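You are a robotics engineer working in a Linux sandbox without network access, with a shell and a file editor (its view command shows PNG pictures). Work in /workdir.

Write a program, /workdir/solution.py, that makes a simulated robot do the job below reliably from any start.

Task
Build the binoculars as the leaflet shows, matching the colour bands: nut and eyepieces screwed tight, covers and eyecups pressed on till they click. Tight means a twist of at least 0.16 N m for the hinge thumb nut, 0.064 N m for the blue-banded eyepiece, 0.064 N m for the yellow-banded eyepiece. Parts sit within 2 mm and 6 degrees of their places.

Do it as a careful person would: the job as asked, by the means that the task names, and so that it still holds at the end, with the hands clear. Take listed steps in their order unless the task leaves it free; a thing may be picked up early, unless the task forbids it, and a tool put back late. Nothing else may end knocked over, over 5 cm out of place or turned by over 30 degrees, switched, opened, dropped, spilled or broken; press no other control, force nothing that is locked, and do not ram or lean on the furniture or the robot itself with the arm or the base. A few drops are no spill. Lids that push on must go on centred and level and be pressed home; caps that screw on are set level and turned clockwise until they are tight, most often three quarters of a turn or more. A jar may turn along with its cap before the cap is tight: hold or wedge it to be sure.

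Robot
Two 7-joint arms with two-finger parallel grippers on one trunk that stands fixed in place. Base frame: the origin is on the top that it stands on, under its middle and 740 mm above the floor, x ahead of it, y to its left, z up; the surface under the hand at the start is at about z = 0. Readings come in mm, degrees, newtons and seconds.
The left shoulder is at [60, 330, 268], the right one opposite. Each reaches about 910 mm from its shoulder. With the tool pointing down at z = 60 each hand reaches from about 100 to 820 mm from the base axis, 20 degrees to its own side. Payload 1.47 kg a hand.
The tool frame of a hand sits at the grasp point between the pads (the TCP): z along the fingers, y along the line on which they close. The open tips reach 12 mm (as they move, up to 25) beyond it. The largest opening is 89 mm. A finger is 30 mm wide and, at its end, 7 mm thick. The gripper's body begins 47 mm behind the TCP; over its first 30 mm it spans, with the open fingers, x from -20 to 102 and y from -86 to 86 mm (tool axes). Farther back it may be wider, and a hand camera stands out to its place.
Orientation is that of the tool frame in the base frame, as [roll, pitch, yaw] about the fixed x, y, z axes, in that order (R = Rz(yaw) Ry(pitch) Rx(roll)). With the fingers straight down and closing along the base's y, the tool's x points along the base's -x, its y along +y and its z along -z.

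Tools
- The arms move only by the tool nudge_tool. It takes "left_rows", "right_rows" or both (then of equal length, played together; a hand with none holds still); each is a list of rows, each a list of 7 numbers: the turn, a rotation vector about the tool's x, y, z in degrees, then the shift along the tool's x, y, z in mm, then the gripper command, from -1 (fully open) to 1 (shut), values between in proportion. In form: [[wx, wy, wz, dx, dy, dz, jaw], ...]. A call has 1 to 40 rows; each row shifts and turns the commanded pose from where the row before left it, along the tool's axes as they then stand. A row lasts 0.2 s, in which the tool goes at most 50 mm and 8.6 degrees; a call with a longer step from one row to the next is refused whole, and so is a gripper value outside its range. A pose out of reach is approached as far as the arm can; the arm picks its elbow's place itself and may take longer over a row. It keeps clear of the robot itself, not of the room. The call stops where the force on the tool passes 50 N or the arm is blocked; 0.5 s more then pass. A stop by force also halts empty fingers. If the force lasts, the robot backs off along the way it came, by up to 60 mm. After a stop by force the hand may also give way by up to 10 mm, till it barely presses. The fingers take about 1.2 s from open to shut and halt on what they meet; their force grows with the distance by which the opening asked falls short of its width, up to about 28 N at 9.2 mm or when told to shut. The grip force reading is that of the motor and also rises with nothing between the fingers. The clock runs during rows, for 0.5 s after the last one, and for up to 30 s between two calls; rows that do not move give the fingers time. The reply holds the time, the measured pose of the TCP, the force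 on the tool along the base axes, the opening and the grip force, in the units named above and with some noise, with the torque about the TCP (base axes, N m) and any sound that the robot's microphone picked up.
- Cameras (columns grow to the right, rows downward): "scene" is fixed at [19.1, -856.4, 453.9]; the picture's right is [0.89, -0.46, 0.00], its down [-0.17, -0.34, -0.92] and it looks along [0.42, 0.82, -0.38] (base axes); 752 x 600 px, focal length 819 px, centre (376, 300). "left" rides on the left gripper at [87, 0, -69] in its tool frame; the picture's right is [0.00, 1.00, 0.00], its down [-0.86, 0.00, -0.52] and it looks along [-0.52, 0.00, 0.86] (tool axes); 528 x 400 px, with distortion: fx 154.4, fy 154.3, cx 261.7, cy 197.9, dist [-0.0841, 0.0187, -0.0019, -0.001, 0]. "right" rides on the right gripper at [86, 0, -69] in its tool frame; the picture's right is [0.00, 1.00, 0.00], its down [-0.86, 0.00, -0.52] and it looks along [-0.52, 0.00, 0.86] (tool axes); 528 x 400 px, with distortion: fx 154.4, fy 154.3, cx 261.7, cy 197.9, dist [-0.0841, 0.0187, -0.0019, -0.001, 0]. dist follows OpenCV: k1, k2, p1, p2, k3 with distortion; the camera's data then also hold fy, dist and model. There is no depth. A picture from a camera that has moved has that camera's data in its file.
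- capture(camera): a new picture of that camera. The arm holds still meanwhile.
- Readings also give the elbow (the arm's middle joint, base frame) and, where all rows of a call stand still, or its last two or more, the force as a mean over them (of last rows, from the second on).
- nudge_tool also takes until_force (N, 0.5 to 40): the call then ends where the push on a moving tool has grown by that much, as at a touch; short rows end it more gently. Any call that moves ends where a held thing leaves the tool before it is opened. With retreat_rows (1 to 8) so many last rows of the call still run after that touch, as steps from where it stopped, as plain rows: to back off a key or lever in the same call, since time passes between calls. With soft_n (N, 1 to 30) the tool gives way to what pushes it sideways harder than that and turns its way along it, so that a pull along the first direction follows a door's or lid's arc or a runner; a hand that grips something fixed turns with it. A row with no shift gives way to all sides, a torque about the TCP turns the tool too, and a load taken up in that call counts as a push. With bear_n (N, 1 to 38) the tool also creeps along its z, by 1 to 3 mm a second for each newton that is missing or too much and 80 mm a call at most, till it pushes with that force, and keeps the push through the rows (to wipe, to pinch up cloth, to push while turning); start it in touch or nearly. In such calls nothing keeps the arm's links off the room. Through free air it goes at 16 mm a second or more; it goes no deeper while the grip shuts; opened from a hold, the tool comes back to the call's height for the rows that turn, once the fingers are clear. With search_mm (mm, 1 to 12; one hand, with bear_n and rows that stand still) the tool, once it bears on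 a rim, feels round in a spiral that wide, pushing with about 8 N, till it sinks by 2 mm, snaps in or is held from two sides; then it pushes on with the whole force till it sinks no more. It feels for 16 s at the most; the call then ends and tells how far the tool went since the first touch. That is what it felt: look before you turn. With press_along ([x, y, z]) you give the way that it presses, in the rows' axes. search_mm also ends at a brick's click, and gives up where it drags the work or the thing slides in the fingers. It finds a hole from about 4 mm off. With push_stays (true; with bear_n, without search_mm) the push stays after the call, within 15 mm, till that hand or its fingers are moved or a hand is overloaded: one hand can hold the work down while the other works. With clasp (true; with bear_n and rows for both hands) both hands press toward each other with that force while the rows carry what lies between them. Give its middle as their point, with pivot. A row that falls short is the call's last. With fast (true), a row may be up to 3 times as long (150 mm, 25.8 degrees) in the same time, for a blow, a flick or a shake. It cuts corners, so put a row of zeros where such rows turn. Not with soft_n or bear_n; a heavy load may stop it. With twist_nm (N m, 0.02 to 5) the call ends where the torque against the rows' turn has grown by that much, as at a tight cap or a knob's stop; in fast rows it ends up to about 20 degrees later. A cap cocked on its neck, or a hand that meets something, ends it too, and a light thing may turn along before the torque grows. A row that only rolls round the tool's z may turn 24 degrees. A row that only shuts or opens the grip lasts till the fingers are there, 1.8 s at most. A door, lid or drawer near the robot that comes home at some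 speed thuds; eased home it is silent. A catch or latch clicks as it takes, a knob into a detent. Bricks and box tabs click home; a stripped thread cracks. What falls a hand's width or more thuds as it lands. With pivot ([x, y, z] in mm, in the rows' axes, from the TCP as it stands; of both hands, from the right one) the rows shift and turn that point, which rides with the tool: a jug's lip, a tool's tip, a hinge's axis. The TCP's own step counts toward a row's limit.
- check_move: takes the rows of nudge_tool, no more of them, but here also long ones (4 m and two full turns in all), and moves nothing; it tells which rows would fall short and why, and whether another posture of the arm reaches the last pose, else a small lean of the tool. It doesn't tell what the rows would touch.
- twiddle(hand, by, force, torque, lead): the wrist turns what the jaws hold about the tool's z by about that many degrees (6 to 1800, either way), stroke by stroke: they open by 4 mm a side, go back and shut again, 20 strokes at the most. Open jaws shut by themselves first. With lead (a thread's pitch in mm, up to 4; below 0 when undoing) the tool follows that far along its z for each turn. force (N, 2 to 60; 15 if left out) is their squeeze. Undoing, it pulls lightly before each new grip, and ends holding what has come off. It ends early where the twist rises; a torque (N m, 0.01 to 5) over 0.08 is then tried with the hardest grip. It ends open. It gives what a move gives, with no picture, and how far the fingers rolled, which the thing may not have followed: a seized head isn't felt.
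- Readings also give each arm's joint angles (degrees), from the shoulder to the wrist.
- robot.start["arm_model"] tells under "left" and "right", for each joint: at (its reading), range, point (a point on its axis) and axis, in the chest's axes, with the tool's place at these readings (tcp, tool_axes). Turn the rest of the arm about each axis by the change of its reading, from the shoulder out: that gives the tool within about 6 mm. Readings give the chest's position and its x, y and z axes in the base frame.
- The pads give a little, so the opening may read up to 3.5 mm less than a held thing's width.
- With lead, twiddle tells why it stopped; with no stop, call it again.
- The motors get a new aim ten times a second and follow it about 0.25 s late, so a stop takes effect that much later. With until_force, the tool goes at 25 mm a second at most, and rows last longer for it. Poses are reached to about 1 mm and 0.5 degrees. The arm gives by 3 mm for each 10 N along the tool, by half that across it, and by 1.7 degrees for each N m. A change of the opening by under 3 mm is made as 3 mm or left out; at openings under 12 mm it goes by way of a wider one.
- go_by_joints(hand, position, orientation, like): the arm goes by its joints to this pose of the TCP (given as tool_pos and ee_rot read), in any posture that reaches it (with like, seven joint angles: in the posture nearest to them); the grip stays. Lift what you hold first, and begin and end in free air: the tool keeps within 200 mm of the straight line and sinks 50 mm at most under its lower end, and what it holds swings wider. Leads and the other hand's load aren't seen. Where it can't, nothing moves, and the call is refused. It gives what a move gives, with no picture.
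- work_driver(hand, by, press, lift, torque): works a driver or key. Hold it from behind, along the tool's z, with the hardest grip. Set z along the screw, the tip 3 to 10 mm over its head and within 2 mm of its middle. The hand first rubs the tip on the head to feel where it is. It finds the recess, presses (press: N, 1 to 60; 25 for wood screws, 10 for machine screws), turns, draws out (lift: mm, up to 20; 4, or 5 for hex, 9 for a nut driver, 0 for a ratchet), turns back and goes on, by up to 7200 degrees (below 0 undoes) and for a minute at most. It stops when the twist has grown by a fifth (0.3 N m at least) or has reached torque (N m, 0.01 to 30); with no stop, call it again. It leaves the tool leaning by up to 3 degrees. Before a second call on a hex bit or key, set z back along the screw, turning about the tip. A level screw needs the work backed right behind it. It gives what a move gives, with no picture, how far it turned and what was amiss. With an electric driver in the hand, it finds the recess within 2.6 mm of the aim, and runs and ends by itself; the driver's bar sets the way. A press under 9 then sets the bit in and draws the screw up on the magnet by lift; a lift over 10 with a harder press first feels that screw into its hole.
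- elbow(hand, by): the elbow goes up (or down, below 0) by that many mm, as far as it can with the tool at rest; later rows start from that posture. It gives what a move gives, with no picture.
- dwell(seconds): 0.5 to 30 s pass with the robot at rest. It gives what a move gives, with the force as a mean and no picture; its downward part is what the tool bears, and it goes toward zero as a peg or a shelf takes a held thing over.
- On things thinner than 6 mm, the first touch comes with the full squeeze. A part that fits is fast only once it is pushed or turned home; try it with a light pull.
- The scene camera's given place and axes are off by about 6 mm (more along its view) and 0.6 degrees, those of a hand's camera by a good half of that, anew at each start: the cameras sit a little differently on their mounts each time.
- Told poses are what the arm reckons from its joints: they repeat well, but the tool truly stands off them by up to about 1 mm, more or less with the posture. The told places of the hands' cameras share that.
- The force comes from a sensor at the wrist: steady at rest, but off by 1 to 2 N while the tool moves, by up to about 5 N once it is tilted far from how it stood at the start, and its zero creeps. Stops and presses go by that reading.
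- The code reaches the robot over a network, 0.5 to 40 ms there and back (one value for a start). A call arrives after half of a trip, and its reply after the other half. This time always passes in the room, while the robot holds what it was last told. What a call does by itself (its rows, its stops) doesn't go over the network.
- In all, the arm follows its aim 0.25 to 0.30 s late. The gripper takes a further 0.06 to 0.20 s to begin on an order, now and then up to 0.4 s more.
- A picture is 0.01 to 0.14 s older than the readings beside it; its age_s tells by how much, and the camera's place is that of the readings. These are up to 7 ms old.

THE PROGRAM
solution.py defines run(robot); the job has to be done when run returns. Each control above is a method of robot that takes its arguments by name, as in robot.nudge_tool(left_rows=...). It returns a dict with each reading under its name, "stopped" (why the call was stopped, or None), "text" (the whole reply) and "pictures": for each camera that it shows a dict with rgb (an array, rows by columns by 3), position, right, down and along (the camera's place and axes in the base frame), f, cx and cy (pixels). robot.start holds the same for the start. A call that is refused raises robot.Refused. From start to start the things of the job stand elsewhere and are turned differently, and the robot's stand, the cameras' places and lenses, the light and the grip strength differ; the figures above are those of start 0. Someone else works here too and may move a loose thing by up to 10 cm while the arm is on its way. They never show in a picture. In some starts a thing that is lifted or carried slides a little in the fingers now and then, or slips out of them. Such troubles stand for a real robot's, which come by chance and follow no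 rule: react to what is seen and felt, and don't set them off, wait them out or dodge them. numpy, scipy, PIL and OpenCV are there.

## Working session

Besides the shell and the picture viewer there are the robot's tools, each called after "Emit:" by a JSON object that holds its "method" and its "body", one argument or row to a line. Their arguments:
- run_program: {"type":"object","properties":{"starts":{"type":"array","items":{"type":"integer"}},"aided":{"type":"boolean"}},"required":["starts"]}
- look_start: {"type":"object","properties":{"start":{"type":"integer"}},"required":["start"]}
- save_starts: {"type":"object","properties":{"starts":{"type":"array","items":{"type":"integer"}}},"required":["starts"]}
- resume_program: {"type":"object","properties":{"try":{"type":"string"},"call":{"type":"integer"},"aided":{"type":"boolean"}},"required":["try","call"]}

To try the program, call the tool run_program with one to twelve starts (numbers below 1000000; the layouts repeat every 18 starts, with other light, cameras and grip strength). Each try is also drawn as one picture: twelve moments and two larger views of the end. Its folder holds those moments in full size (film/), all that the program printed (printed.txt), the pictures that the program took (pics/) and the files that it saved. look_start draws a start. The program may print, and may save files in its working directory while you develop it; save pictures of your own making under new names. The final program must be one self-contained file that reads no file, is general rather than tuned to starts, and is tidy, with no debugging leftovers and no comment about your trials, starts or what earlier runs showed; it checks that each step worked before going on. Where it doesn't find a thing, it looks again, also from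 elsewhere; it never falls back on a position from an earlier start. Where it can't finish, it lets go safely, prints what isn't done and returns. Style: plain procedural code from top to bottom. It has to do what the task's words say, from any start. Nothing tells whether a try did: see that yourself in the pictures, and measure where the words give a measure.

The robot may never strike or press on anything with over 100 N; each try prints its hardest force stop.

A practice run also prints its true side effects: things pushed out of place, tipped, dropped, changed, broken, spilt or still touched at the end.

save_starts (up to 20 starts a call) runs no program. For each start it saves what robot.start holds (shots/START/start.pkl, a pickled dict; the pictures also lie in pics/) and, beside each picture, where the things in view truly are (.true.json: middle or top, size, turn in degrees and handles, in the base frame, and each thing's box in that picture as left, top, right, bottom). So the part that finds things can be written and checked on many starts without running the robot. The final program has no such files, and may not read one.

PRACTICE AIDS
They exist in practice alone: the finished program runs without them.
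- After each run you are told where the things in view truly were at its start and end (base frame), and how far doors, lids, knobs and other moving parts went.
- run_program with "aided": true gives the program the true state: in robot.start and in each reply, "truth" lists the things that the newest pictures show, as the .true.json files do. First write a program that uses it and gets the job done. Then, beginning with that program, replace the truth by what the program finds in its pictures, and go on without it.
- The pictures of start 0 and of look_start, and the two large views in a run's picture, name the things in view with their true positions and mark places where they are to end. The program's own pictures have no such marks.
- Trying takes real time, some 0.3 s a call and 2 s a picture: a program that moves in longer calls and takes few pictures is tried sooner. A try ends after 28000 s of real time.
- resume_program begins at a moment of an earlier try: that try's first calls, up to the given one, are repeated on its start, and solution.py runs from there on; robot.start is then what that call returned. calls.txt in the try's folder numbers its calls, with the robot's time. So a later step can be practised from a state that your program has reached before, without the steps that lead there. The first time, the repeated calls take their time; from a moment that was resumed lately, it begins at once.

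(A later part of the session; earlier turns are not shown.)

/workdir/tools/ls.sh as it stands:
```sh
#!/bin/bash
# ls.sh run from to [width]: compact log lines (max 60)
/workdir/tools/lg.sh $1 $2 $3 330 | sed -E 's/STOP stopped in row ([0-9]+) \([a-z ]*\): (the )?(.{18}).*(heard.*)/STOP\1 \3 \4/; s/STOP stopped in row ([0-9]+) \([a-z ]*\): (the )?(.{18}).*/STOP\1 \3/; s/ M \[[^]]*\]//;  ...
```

```bash
cd /workdir; tools/ls.sh 039_start332 483 506 170 30 | grep -v "truth\|looked\|measured"; grep -E "^ +58[4-7] " runs/039_start332/log.txt | sed -E 's/F .* q/q/' | cut -c1-150; sed -n 60,130p src/e_find.py; cat src/d_map.py
```

```text
@483 862s take <left turn blue cover [205.3 472.1] 130 spec[0 -30 0 13 -3] c1.3 held[-24.9 0 25.3]> -> True
 485 864s l n3 [206.7 470.4 52.5] [129.8 -29.7 0 ] F [-0.4 0.1 -0.2] gap 59.2 
 486 872s l n40 [403 -237.1 242.4] [-54.3 55.7 0.1] F [-0.9 -0.3 0.3] gap 59.2 q [-100 -18 160 123 6 -15 3] 
 487 874s l n7 [355.2 -292.3 96.9] [-64.4 60.2 -0.1] F [-1.6 -0.4 0.6] gap 59.2 
 488 878s l n14 u4 [355.8 -290.2 45.6] [-64.4 60.2 -0.1] F [-1.3 -0.2 0.7] gap 59.2 
 489 881s l n20 u2.5 [356.2 -290.9 34.7] [-64.3 60.2 -0.2] F [-1.7 -0.5 1.8] gap 59.2 STOP14 force on the tool 
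 491 882s l n1 [356.2 -290.9 34.6] [-64.3 60.2 -0.2] F [-1.5 -0.3 1.2] gap 70 
 492 884s l n5 [356.2 -291.3 90.2] [-64.2 59.8 -0.3] F [-1.4 -0.5 1.3] gap 70 
@492 884s put_down [0 46 59.2] -> True
 SHORT left row 17, 18, 19, 20, 21 (row 17: joint 1, 6 at its end (1 is at the shoulder); short by 27 mm and 3 degrees; another posture of the arm reaches the last pose)
 SHORT left row 2 (row 2: the arm is stretched; short by 68 mm and 32 degrees; no clear posture reaches the last pose from here; it does with the tool turned by [-14, -7,
 SHORT left row 2 (row 2: the arm is stretched; short by 99 mm and 39 degrees; no clear posture reaches the last pose from here)
 SHORT left row 2 (row 2: the arm is stretched; short by 48 mm and 19 degrees; another posture of the arm reaches the last pose)
 SHORT left row 2 (row 2: the arm is stretched; short by 89 mm and 35 degrees; no clear posture reaches the last pose from here; it does with the tool turned by [-10, -28
 SHORT left row 2 (row 2: the arm is stretched; short by 64 mm and 26 degrees; another posture of the arm reaches the last pose)
 500 892s l n19 u8 [356.6 -291.3 269.7] [-64.2 59.9 -0.4] F [-1.5 -0.3 1.2] gap 70 
@500 892s get_clear left -> None
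 501 896s l go_by0 [296.7 736.7 320.8] [59.9 -0.1 0.3] F [-0.1 0.5 -0.5] gap 70 q [-113 -3 52 104 2 78 -2] 
 502 898s r go_by0 [294.9 -736.9 319.8] [-60.1 0.1 0 ] F [-0.1 -0.2 -1.3] gap 31.9 q [-73 -2 13 104 0 78 0] 
@503 898s choose_grip blue cover [0 46 59.2] [0] -> <right seat blue cover [360 -300.] -155 spec[90 0 0 21 0] c0.6>
 504 899s r n1 [294.8 -736.9 319.8] [-60.1 0.1 0 ] F [-0.1 -0.2 -1.2] gap 70.8 
 505 904s r n20 [358.7 -299.6 156.3] [-64.4 -0.2 0 ] F [0.2 -0.5 -1.4] gap 70.8 q [-33 -36 38 155 26 57 49] 
@506 904s look_at -> True
      584 1070s r go_by0 [ 294.9 -737.   320. ] [-60.1  -0.2   0. ] q [-114   -3   53  104    2   78   -2] 
      585 1072s l go_by0 [295.3 736.7 319.8] [60.1  0.1  0. ] q [-82  -2  22 104   1  78   0] 
      586 1073s l go_by0 [295.3 736.7 319.9] [60.1  0.1  0. ] q [-82  -2  22 104   1  78   0] 
      587 1074s l go_by0 [295.3 736.7 319.9] [60.1  0.1  0. ] q [-82  -2  22 104   1  78   0] 


def tall_things():
    """The leaflet and the body, as points whose hulls hide the table behind them."""
    place, heading = state["leaflet"]
    sheet = corners(0, 1, -212, 212, 0, 268, step=30)
    sheet[:, 0] = sheet[:, 2] / 2.4 + sheet[:, 0] * (268 - sheet[:, 2]) * 0.7 - 4
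    return [place + sheet @ about("z", heading).T, body_hull()]


def template(patches, heading):
    """The tones of some patches on map cells about their middle, and the cells on which to compare them."""
    half = int(max(np.max(np.abs(shape)) for _, shape in patches) * 0.75) + 7
    cells = np.stack(np.meshgrid(*[np.arange(-half, half + 1) * MAP_STEP] * 2, indexing="ij"), -1)
    gaps = [outside(shape, cells @ about("z", heading)[:2, :2]) for _, shape in patches]
    away = np.min(gaps, axis=0)
    paint = np.exp(-np.maximum(away, 0) / 7)[..., None] * [-0.22, 0, 0]
    for (tone, _), gap in zip(patches, gaps):
        paint += (tone - paint) / (1 + np.exp(gap / 1.1))[..., None]
    return np.float32(paint), np.float32(away < 9)


def matches(tone, kind, pitch, patches):
    """The likely places of a part with this look; a fit of 1 is perfect and one of 0 is bare table."""
    stress = np.float32([1.0, 2.5, 1.8])
    tone = cv2.GaussianBlur(tone * stress, (0, 0), 0.8)
    power = (tone ** 2).sum(-1)
    headings = [0] if np.isscalar(patches[0][1]) else range(0, 180 if "prism" in kind else 360, 12)
    fits = []
    for heading in headings:
        paint, window = template(patches, heading)
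        paint = cv2.GaussianBlur(paint * stress, (0, 0), 0.8) * window[..., None]
        shared = sum(cv2.filter2D(tone[..., k], -1, paint[..., k]) for k in range(3))
        fits.append(2 * shared / (cv2.filter2D(power, -1, window) + (paint ** 2).sum()))
    best, turn = np.max(fits, axis=0), np.argmax(fits, axis=0)
    peaks = np.argwhere((best == cv2.dilate(best, np.ones((11, 11)))) & (best > 0.55))
    return [{"kind": kind, "fit": best[i, j], "place": MAP[i, j], "heading": headings[turn[i, j]], "pitch": pitch,
             "roll": 270 * (pitch == LYING)} for i, j in peaks]


def find_parts(maps, wanted):
    """The best match on the maps for each entry in the list of wanted kinds; places that proved empty count for less."""
    free = ((outside(PLATE, MAP - state["body"]) > 0) & (outside(WORK_RADIUS, MAP - state["body"]) < 0))[..., None]
    found, wanted = [], list(wanted)
    likely = [part for look in LOOKS if look[0] in wanted
              for part in matches(maps[HIGH_MAP if "cover" in look[0] else LOW_MAP] * free, *look)]
    for part in likely:
        part["fit"] -= 0.1 * sum(kind == part["kind"] and np.linalg.norm(place - part["place"]) < 25 for kind, place in state["misses"])
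    for part in sorted(likely, key=lambda part: -part["fit"]):
        apart = [footprint(other, part["place"]) for other in found] + [outside(r + 8, part["place"] - at) for at, r, _ in PILLARS]
        if part["kind"] in wanted and min(apart) > 7:
            wanted.remove(part["kind"])
            found.append(part)
    return found


def find_furniture(tone, seen):
    """The heights of what stands on the table besides the job's own things."""
    known = [footprint(part, MAP) - (26 if "cover" in part["kind"] else 9) for part in state["parts"]]
    place, heading = state["leaflet"]
    on_leaflet = (MAP - place) @ about("z", heading)
    known += [outside(PLATE, MAP - state["body"]) - 10, outside((-12, 400, -220, 220), on_leaflet)]
    marked = ((abs(tone[..., 0]) > 0.2) | (abs(tone[..., 1:]).max(-1) > 0.1)) & (np.min(known, axis=0) > 0)
    marked = cv2.morphologyEx(np.uint8(marked & (MAP[..., 0] > state["body"][0] + 120)), cv2.MORPH_CLOSE, np.ones((5, 5)))
    marked = cv2.morphologyEx(marked, cv2.MORPH_OPEN, np.ones((9, 9)))
    heights = np.maximum(85.0 * np.maximum.accumulate(marked, axis=0), 8.0 * (seen < 2e-5))
    slope = np.clip(14 + 2.4 * on_leaflet[..., 0], 5, 272) * (outside((-8, 400, -213, 213), on_leaflet) < 0)
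    return np.maximum(heights, slope)

# ---------------------------------------------------------------- the table from above

MAP_STEP = 2.0
MAP_X = np.arange(-40.0, 720.0, MAP_STEP)
MAP_Y = np.arange(-640.0, 640.0, MAP_STEP)
MAP = np.stack(np.meshgrid(MAP_X, MAP_Y, [0.0], indexing="ij"), -1)[:, :, 0]


def corners(x0, x1, y0, y1, z0, z1, step=1000):
    """Points that fill a box, at least its corners."""
    sides = [np.linspace(low, high, int((high - low) / step) + 2) for low, high in ((x0, x1), (y0, y1), (z0, z1))]
    return np.stack(np.meshgrid(*sides), -1).reshape(-1, 3)


def open_picture(view, hiding=()):
    """How many pixels each pixel lies from the hand, from the given solids and from the picture's border."""
    half = view["gap"] / 2
    fingers = [corners(-17, 17, half - 1, half + 9, -30, tip_reach(view["gap"]) + 1),
               corners(-20, 20, half - 1, half + 35, -47, -28)]
    free = np.zeros(view["rgb"].shape[:2], np.uint8)
    free[2:280, 2:-2] = 1
    for solid in [view["position"] + block * [1, side, 1] @ view["axes"].T for block in fingers for side in (1, -1)] + list(hiding):
        spots = np.clip(project(view, solid), -2000, 2000)
        cv2.fillConvexPoly(free, cv2.convexHull(np.round(spots).astype(np.int32)), 0)
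    return cv2.distanceTransform(free, cv2.DIST_L2, 3)


def tones(rgb):
    """Lightness, red against green and yellow against blue, on a logarithmic scale."""
    return np.log(np.maximum(rgb, 0) + 10) @ np.float32([[1 / 3, 1, 0.5], [1 / 3, -1, 0.5], [1 / 3, 0, -1]])


def table_tone(tone, weight):
    """The tone of the bare table at each cell, carried on under whatever lies on it."""
    level = np.median(tone[weight > 0.2 * weight.max()], axis=0)
    for spread, slack in ((40, 0.45), (20, 0.25), (14, 0.12)):
        off = abs(tone - level)
        bare = np.float32((off[..., 0] < slack) & (off[..., 1:].max(-1) < 0.09) & (weight > 0))[..., None]
        share = cv2.GaussianBlur(bare, (0, 0), spread)[..., None] + 0.03
        level = level + cv2.GaussianBlur((tone - level) * bare, (0, 0), spread) / share
    return level


def top_map(views, height, hiding=()):
    """Blends the views into a map of tones relative to the table's; also gives how well each cell is seen."""
    total, seen = np.zeros(MAP.shape, np.float32), np.zeros(MAP.shape[:2], np.float32)
    points = MAP + height * UP
    for view in views:
        spots, ray = project(aim(view), points), unit(points - view["eye"])
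        clear = np.minimum(open_picture(view) / 15, 1) * np.minimum(open_picture(view, hiding) / 3, 1)
        weight = np.float32(pixels_at(clear, spots) * np.maximum(-ray[..., 2] - 0.5, 0) ** 4
                            * np.clip((ray @ view["frame"][2] - 0.45) * 10, 0, 1))
        tone = tones(pixels_at(view["rgb"], spots))
        total += weight[..., None] * (tone - table_tone(tone, weight))
        seen += weight
    return total / (seen[..., None] + 1e-7), seen
```

```bash
cd /workdir; wc -l src/*; cat mk.sh
```

```text
   61 src/a_head.py
  188 src/b_arm.py
   45 src/c_cam.py
   58 src/d_map.py
   87 src/d_parts.py
  127 src/e_find.py
  179 src/f_fit.py
   81 src/f_mount.py
  268 src/g_plan.py
  246 src/h_take.py
  239 src/i_fit.py
 1579 total
#!/bin/bash
# mk.sh [final | statefile [last]]
cd /workdir
if [ "$1" = final ]; then cat src/*.py > solution.py; else (cat src/*.py tools/dev.py; echo "RESUME='$1'; LAST=${2:-99}") > solution.py; fi
python3 -m py_compile solution.py && wc -l solution.py
```

```bash
cd /workdir; cat src/a_head.py src/b_arm.py src/c_cam.py src/d_map.py src/d_parts.py
```

```text
"""Builds the binoculars: finds the parts with the hand cameras and fits them in the leaflet's order.

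Lengths are in mm and angles in degrees. A hand's attitude is a heading (where its camera side
points on the table), a tilt about the closing line (above 0 raises the camera) and a sideways lean.
"""
import functools
import itertools

import cv2
import numpy as np
from scipy.ndimage import gaussian_filter1d, maximum_filter1d
from scipy.optimize import least_squares
from scipy.spatial.transform import Rotation

SIDE = {"left": 1, "right": -1}
OTHER = {"left": "right", "right": "left"}
UP = np.array([0.0, 0.0, 1.0])
FULL_GAP = 89.0
CAMERA_ON_TOOL = np.array([87.0, 0.0, -69.0])

state = {}


# ---------------------------------------------------------------- geometry

def wrap(angle):
    return (angle + 180) % 360 - 180


def toward(heading):
    return np.array([np.cos(np.radians(heading)), np.sin(np.radians(heading)), 0.0])


def bearing(vector):
    return np.degrees(np.arctan2(vector[1], vector[0]))


def about(axis, angle):
    return Rotation.from_euler(axis, angle, degrees=True).as_matrix()


def attitude(heading, tilt=0.0, lean=0.0):
    return about("xyz", [180 + lean, -tilt, heading])


def angles_of(axes):
    roll, pitch, yaw = Rotation.from_matrix(axes).as_euler("xyz", degrees=True)
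    return yaw, -pitch, wrap(roll - 180)


def unit(vectors):
    return vectors / np.maximum(np.linalg.norm(vectors, axis=-1, keepdims=True), 1e-9)


def dot(a, b):
    return (a * b).sum(-1)


def angle_about(a, b, axis):
    return np.degrees(np.arctan2(dot(np.cross(a, b), axis), dot(a, b)))


# ---------------------------------------------------------------- arms

JOINT_LOW = np.array([-170, -110, -170, 5, -170, -90, -165])
JOINT_HIGH = np.array([170, 112, 170, 172, 170, 172, 165])
ROLL_RANGE = 145
# Balls on the tool that stand for gripper, wrist and camera (x, y, z, radius), and the columns that stand for the two
# shoulders and the parked arm's first link (x, y toward the hand's own side, lowest point, radius).
BALLS = np.array([[0, 0, -90, 56], [0, 0, -247, 36], [75, 0, -85, 20]])
COLUMNS = np.array([[60, 330, 225, 82], [60, -330, 225, 82], [134, -361, 225, 59]])


def shoulder(hand):
    return np.array([60.0, 330.0 * SIDE[hand], 268.0])


def tip_reach(gap):
    """How far the finger tips stand beyond the TCP at this opening."""
    return np.sqrt(55 ** 2 - (gap / 2 - 9) ** 2) - 30.04


def robot_room(hand, position, axes):
    """About how far the hand and its wrist stay from the shoulders."""
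    offsets = (position + BALLS[:, None, :3] @ axes.T) * [1, SIDE[hand], 1] - COLUMNS[:, :3]
    offsets[..., 2] = np.minimum(offsets[..., 2], 0)
    return (np.linalg.norm(offsets, axis=-1) - COLUMNS[:, 3] - BALLS[:, 3:]).min()


def easy_posture(hand, position, axes):
    """The least strained joint angles for a tool pose and their strain, or (None, inf)."""
    sign = -SIDE[hand]
    q7 = np.tile(np.arange(-164, 165, 4.0), 4)
    fold, flip = np.repeat([[1, 1, -1, -1], [1, -1, 1, -1]], len(q7) // 4, axis=1)
    roll, z7 = np.radians(sign * q7)[:, None], axes[:, 2]
    x6 = np.sin(roll) * axes[:, 1] - np.cos(roll) * axes[:, 0]
    span = position - 246.8 * z7 + 76 * x6 - shoulder(hand)
    length, line = np.linalg.norm(span, axis=1), unit(span)
    upper, fore = np.hypot(293, 52.5), np.hypot(342.5, 77.5)
    bend = (length ** 2 - upper ** 2 - fore ** 2) / (2 * upper * fore)
    q4 = np.arccos(np.clip(bend, -1, 1)) + np.arctan2(52.5, 293) + np.arctan2(77.5, 342.5)
    sideways, forward = dot(line, x6), dot(line, z7)
    lean = (342.5 + 293 * np.cos(q4) + 52.5 * np.sin(q4)) / length / np.maximum(np.hypot(sideways, forward), 1e-9)
    pitch = (np.arctan2(sideways, forward) + fold * np.arccos(np.clip(lean, -1, 1)))[:, None]
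    z4 = np.cos(pitch) * z7 + np.sin(pitch) * x6
    x4 = unit(line - dot(line, z4)[:, None] * z4) * np.sign(52.5 * np.cos(q4) - 293 * np.sin(q4) - 77.5)[:, None]
    y4 = np.cross(z4, x4)
    z3 = np.cos(q4)[:, None] * z4 - np.sin(q4)[:, None] * x4
    y2, y6 = unit(np.cross(UP, z3)) * flip[:, None], np.cross(z7, x6)
    joints = np.c_[sign * angle_about(np.array([0.0, 1.0, 0.0]), y2, UP), angle_about(UP, z3, y2),
                   sign * angle_about(y2, y4, z3), np.degrees(q4), sign * angle_about(y4, y6, z4),
                   angle_about(z4, z7, y6), q7]
    joints = joints[(abs(bend) < 1) & (abs(lean) < 1) & np.all((joints > JOINT_LOW) & (joints < JOINT_HIGH), axis=1)]
    if not len(joints):
        return None, np.inf
    margin = np.minimum(joints - JOINT_LOW, JOINT_HIGH - joints)
    swivel = joints[:, 2] * np.minimum(abs(joints[:, 1]) / 15, 1)
    strain = (swivel / 60) ** 2 + (joints[:, 4] / 90) ** 2 + (np.maximum(1 - margin / 20, 0) ** 2).sum(1)
    return joints[np.argmin(strain)], strain.min() + max(1 - robot_room(hand, position, axes) / 35, 0) ** 2


def command(name, **arguments):
    """Calls the robot, keeps its readings and counts the catches heard to take; a refused call counts as stopped."""
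    try:
        reply = getattr(state["robot"], name)(**arguments)
    except state["robot"].Refused as refusal:
        return dict(state["reply"], stopped=str(refusal))
    if "left_tool_pos" in reply and name != "check_move":
        state["reply"] = reply
    heard = " ".join(line for line in reply["text"].splitlines() if line.startswith("heard"))
    state["clicks"] += heard.count("snap") - heard.count("pop")
    return reply


def reading(hand, name):
    return np.array(state["reply"][hand + "_" + name], float)


def wrench(hand):
    return np.r_[reading(hand, "wrist_force"), reading(hand, "moment")]


def tool_pose(hand):
    return reading(hand, "tool_pos"), about("xyz", reading(hand, "ee_rot"))


def turned(axes, spin):
    return axes @ Rotation.from_rotvec(spin, degrees=True).as_matrix()


def spin_between(axes, other_axes):
    return Rotation.from_matrix(axes.T @ other_axes).as_rotvec(degrees=True)


def rows_through(hand, poses):
    return [[*spin_between(axes, next_axes), *axes.T @ (next_position - position)]
            for (position, axes), (next_position, next_axes) in zip([state["aim"][hand]] + poses, poses)]


def arrived(hand, position, axes):
    now, now_axes = tool_pose(hand)
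    return np.linalg.norm(now - position) < 7 and np.linalg.norm(spin_between(now_axes, axes)) < 3


def nudge(hand, rows, **options):
    """Plays rows of six numbers with the jaws as they are; tells whether the hand was stopped or fell short.

    Rows start from the commanded pose, which no reading gives, so it is tracked here and drawn toward the measured one.
    """
    position, axes = state["aim"][hand]
    for row in rows:
        position, axes = position + axes @ row[3:], turned(axes, row[:3])
    reply = command("nudge_tool", **{hand + "_rows": [[*map(float, row), state["jaw"][hand]] for row in rows]}, **options)
    halted = bool(reply["stopped"]) or not arrived(hand, position, axes)
    now, now_axes = tool_pose(hand)
    trust = 0 if halted else 0.75
    state["aim"][hand] = (now + (position - now) * trust * np.exp(-np.linalg.norm(np.array(rows)[:, 3:].sum(0)) / 150),
                          turned(now_axes, trust * spin_between(now_axes, axes)))
    return halted


def follow(hand, poses, step=45.0, rest=0, **options):
    """Moves through the poses in steps that a row can make; tells whether the hand was stopped or fell short."""
    steps = []
    for (position, axes), (next_position, next_axes) in zip([state["aim"][hand]] + poses, poses):
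        shift, spin = next_position - position, spin_between(axes, next_axes)
        count = int(max(np.linalg.norm(shift) / step, np.linalg.norm(spin) / 8.2)) + 1
        steps += [(position + share * shift, turned(axes, share * spin)) for share in np.arange(1, count + 1) / count]
    rows = rows_through(hand, steps + steps[-1:] * rest)
    return any(nudge(hand, rows[first:first + 40], **options) for first in range(0, len(rows), 40))


def feel_to(hand, position, axes, step=4.0, force=4.0):
    """Moves gently; tells whether the hand met something on the way."""
    return follow(hand, [(position, axes)], step=step, until_force=force)


def rise(hand, by, **options):
    position, axes = state["aim"][hand]
    return follow(hand, [(position + by * UP, axes)], step=min(by / 2, 20), **options)


def jaw_for(gap):
    return float(np.clip(1 - 2 * gap / FULL_GAP, -1, 1))


def set_gap(hand, gap):
    state["jaw"][hand] = jaw_for(gap)
    nudge(hand, [np.zeros(6)])


def swing(hand, position, axes, detour):
    """Poses at the table's height, half a row apart, that lead round the shoulder from the tool's place to a pose.

    They don't bulge out toward the back wall. The detour takes the hand upright through the middle of its reach.
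    """
    joints = easy_posture(hand, position, axes)[0]
    knots = []
    for (point, frame), roll in ((state["aim"][hand], reading(hand, "joint angles")[6]),
                                 ((position, axes), 0.0 if joints is None else joints[6])):
        offset = point - shoulder(hand)
        heading, tilt, lean = angles_of(frame)
        twist = roll * SIDE[hand] + wrap(heading - bearing(offset) - roll * SIDE[hand])
        knots.append(np.array([np.hypot(*offset[:2]), bearing(offset), twist, tilt, lean]))
    if detour:
        radius, azimuth, twist = np.mean(knots, axis=0)[:3]
        knots.insert(1, np.array([np.clip(radius, 350, 450), SIDE[hand] * max(SIDE[hand] * azimuth, -50), twist, 0, 0]))
    marks = knots[:1]
    for first, last in zip(knots, knots[1:]):
        change = last - first
        length = np.hypot(change[0], np.radians(change[1]) * max(first[0], last[0]))
        count = int(max(length / 37, np.linalg.norm([change[1] + change[2], *change[3:]]) / 7.9)) + 1
        marks += list(np.linspace(first, last, 2 * count + 1)[1:])
    ahead = max(state["aim"][hand][0][0], position[0], 430) - shoulder(hand)[0]
    return [(shoulder(hand) * [1, 1, 0] + min(radius, ahead / max(toward(azimuth)[0], 0.1)) * toward(azimuth),
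             attitude(azimuth + twist, tilt, lean)) for radius, azimuth, twist, tilt, lean in marks]


def reachable(hand, poses):
    poses = poses[:-4:len(poses) // 30 + 1] + poses[-4:]
    rows = [[*map(float, row), state["jaw"][hand]] for row in rows_through(hand, poses)]
    reply = command("check_move", **{hand + "_rows": rows})
    return not reply.get("stopped") and hand + " hand would fall short" not in reply


def tangled(hand):
    """Tells whether the shoulder is turned back, the elbow has swung far out or the wrist has turned over."""
    joints = reading(hand, "joint angles")
    return joints[0] < -100 or abs(joints[2]) * min(abs(joints[1]) / 15, 1) > 50 or abs(joints[4]) > 60 or joints[5] < 0

# ---------------------------------------------------------------- cameras

def picture_axes(picture):
    return np.array([picture["right"], picture["down"], picture["along"]], float)


def nominal_mount(hand):
    """The told place and axes of a hand camera in its tool's frame."""
    picture = state["robot"].start["pictures"][hand]
    position, axes = tool_pose(hand)
    return axes.T @ (np.array(picture["position"]) - position), picture_axes(picture) @ axes


def take_view(hand):
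    picture = command("capture", camera=hand)["pictures"][hand]
    return {"hand": hand, "rgb": np.asarray(picture["rgb"], np.float32), "gap": float(reading(hand, "finger_gap")),
            "position": tool_pose(hand)[0], "axes": picture_axes(picture).T @ state["mount"][hand][1],
            "focal": np.array([picture["f"], picture["fy"]]), "centre": np.array([picture["cx"], picture["cy"]]),
            "dist": np.array(picture["dist"], float)}


def aim(view, error=None):
    """Sets the view's camera place and axes from the tool pose and the mount's error."""
    error = state["mount_error"][view["hand"]] if error is None else error
    place, axes = state["mount"][view["hand"]]
    view["eye"] = view["position"] + view["axes"] @ (place + axes.T @ error[:3])
    view["frame"] = Rotation.from_rotvec(error[3:], degrees=True).as_matrix() @ axes @ view["axes"].T
    return view


def project(view, points):
    local = (points - view["eye"]) @ view["frame"].T
    x, y = np.moveaxis(np.clip(local[..., :2] / np.maximum(local[..., 2:], 1e-3), -4, 4), -1, 0)
    k1, k2, p1, p2 = view["dist"][:4]
    r2 = x * x + y * y
    gain = 1 + k1 * r2 + k2 * r2 * r2
    bent = np.stack([x * gain + 2 * p1 * x * y + p2 * (r2 + 2 * x * x),
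                     y * gain + 2 * p2 * x * y + p1 * (r2 + 2 * y * y)], -1)
    return bent * view["focal"] + view["centre"]


def pixels_at(image, spots, how=cv2.INTER_LINEAR):
    return cv2.remap(image, spots.astype(np.float32), None, how)


# ---------------------------------------------------------------- the table from above

MAP_STEP = 2.0
MAP_X = np.arange(-40.0, 720.0, MAP_STEP)
MAP_Y = np.arange(-640.0, 640.0, MAP_STEP)
MAP = np.stack(np.meshgrid(MAP_X, MAP_Y, [0.0], indexing="ij"), -1)[:, :, 0]


def corners(x0, x1, y0, y1, z0, z1, step=1000):
    """Points that fill a box, at least its corners."""
    sides = [np.linspace(low, high, int((high - low) / step) + 2) for low, high in ((x0, x1), (y0, y1), (z0, z1))]
    return np.stack(np.meshgrid(*sides), -1).reshape(-1, 3)


def open_picture(view, hiding=()):
    """How many pixels each pixel lies from the hand, from the given solids and from the picture's border."""
    half = view["gap"] / 2
    fingers = [corners(-17, 17, half - 1, half + 9, -30, tip_reach(view["gap"]) + 1),
               corners(-20, 20, half - 1, half + 35, -47, -28)]
    free = np.zeros(view["rgb"].shape[:2], np.uint8)
    free[2:280, 2:-2] = 1
    for solid in [view["position"] + block * [1, side, 1] @ view["axes"].T for block in fingers for side in (1, -1)] + list(hiding):
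        spots = np.clip(project(view, solid), -2000, 2000)
        cv2.fillConvexPoly(free, cv2.convexHull(np.round(spots).astype(np.int32)), 0)
    return cv2.distanceTransform(free, cv2.DIST_L2, 3)


def tones(rgb):
    """Lightness, red against green and yellow against blue, on a logarithmic scale."""
    return np.log(np.maximum(rgb, 0) + 10) @ np.float32([[1 / 3, 1, 0.5], [1 / 3, -1, 0.5], [1 / 3, 0, -1]])


def table_tone(tone, weight):
    """The tone of the bare table at each cell, carried on under whatever lies on it."""
    level = np.median(tone[weight > 0.2 * weight.max()], axis=0)
    for spread, slack in ((40, 0.45), (20, 0.25), (14, 0.12)):
        off = abs(tone - level)
        bare = np.float32((off[..., 0] < slack) & (off[..., 1:].max(-1) < 0.09) & (weight > 0))[..., None]
        share = cv2.GaussianBlur(bare, (0, 0), spread)[..., None] + 0.03
        level = level + cv2.GaussianBlur((tone - level) * bare, (0, 0), spread) / share
    return level


def top_map(views, height, hiding=()):
    """Blends the views into a map of tones relative to the table's; also gives how well each cell is seen."""
    total, seen = np.zeros(MAP.shape, np.float32), np.zeros(MAP.shape[:2], np.float32)
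    points = MAP + height * UP
    for view in views:
        spots, ray = project(aim(view), points), unit(points - view["eye"])
        clear = np.minimum(open_picture(view) / 15, 1) * np.minimum(open_picture(view, hiding) / 3, 1)
        weight = np.float32(pixels_at(clear, spots) * np.maximum(-ray[..., 2] - 0.5, 0) ** 4
                            * np.clip((ray @ view["frame"][2] - 0.45) * 10, 0, 1))
        tone = tones(pixels_at(view["rgb"], spots))
        total += weight[..., None] * (tone - table_tone(tone, weight))
        seen += weight
    return total / (seen[..., None] + 1e-7), seen



# ---------------------------------------------------------------- the parts

# Length, width and height of each kind as it stands in the binoculars, its origin in the middle of its foot.
SIZES = {
    "collar": (18, 18, 14), "red ring": (28, 28, 10), "nut": (24, 24, 14),
    "mounted prism": (42, 22, 20), "bare prism": (42, 20, 20),
    "blue cover": (59, 58, 71), "yellow cover": (59, 58, 71),
    "blue eyepiece": (24, 24, 36), "yellow eyepiece": (24, 24, 36),
    "dioptre ring": (34, 34, 9), "eyecup": (35, 35, 18),
}
# For what is screwed on: travel per turn, travel in all, degrees per row and the twist that counts as tight.
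THREADS = {"nut": (1.2, 7.3, 12, 0.16), "blue eyepiece": (9, 13, 4, 0.064), "yellow eyepiece": (9, 13, 4, 0.064)}
# How far a part's top is pitched toward its heading: upright, on its side, or a cover on its neck and an edge.
STANDING, LYING, TIPPED = 0, 90, 140


def circle(radius, z, x=0.0, y=0.0):
    angles = np.linspace(0, 2 * np.pi, 32, endpoint=False)
    return np.c_[x + radius * np.cos(angles), y + radius * np.sin(angles), np.full(32, z)]


def drum(radius, z0, z1, x=0.0, y=0.0):
    return np.vstack([circle(radius, z0, x, y), circle(radius, z1, x, y)])


def cover_solids(side):
    posts = [np.vstack([drum(6, 2, 49.5, x, y), circle(4.5, 51, x, y)]) for x in (-23, 23) for y in (-22.5, 22.5)]
    return [np.vstack(posts), drum(15.3, 51, 71, -10.9, -10.2 * side)]


def prism_side(y):
    return np.vstack([corners(-21, 21, y, y, 0, 2), corners(-3, 3, y, y, 20, 20)])


EYEPIECE = [drum(10.4, 0, 6), drum(11.2, 6, 20), drum(11.9, 20, 36)]
# What shows of each part is the outline of some convex solids, and rims: loops that may lie within it.
SOLIDS = {
    "collar": [drum(9, 0, 14)], "red ring": [drum(14, 0, 10)], "nut": [np.vstack([circle(11.8, 12), circle(10.7, 14)])],
    "mounted prism": [corners(-21, 21, -11, 11, 0, 20)], "bare prism": [prism_side(10.2)],
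    "blue cover": cover_solids(1), "yellow cover": cover_solids(-1),
    "blue eyepiece": EYEPIECE, "yellow eyepiece": EYEPIECE,
    "dioptre ring": [drum(17, 0, 9)], "eyecup": [drum(17.1, 0, 18)],
}
RIMS = {"collar": [circle(4.6, 14)], "red ring": [circle(4.6, 10)], "dioptre ring": [circle(12.8, 9)],
        "bare prism": [prism_side(-10.2)]}


def is_round(part):
    return part["pitch"] == STANDING and SIZES[part["kind"]][0] == SIZES[part["kind"]][1]


@functools.cache
def bounds(kind, pitch, roll):
    """Opposite corners of the box round a part that is rolled about its own axis and then pitched."""
    length, width, height = SIZES[kind]
    points = np.vstack(SOLIDS[kind]) if pitch else corners(-length / 2, length / 2, -width / 2, width / 2, 0, height)
    points = points @ about("zy", [roll, pitch]).T
    return points.min(0), points.max(0)


def extent(part):
    """A part's size on the table: along its heading, across it and upward."""
    low, high = bounds(part["kind"], part["pitch"], part["roll"])
    return high - low


def part_pose(part):
    """Origin and axes of a part on the table."""
    middle = bounds(part["kind"], part["pitch"], part["roll"])[0] + extent(part) * [0.5, 0.5, 0]
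    turn = about("z", part["heading"])
    return part["place"] - turn @ middle, turn @ about("zy", [part["roll"], part["pitch"]])


def outside(shape, points):
    """How far the points lie outside a disc (a radius) or a rectangle (x0, x1, y0, y1)."""
    x, y = points[..., 0], points[..., 1]
    if np.isscalar(shape):
        return np.hypot(x, y) - shape
    return np.max([shape[0] - x, x - shape[1], shape[2] - y, y - shape[3]], axis=0)


def footprint(part, points):
    length, width, _ = extent(part)
    shape = length / 2 if is_round(part) else (-length / 2, length / 2, -width / 2, width / 2)
    return outside(shape, (points - part["place"]) @ about("z", part["heading"]))
```

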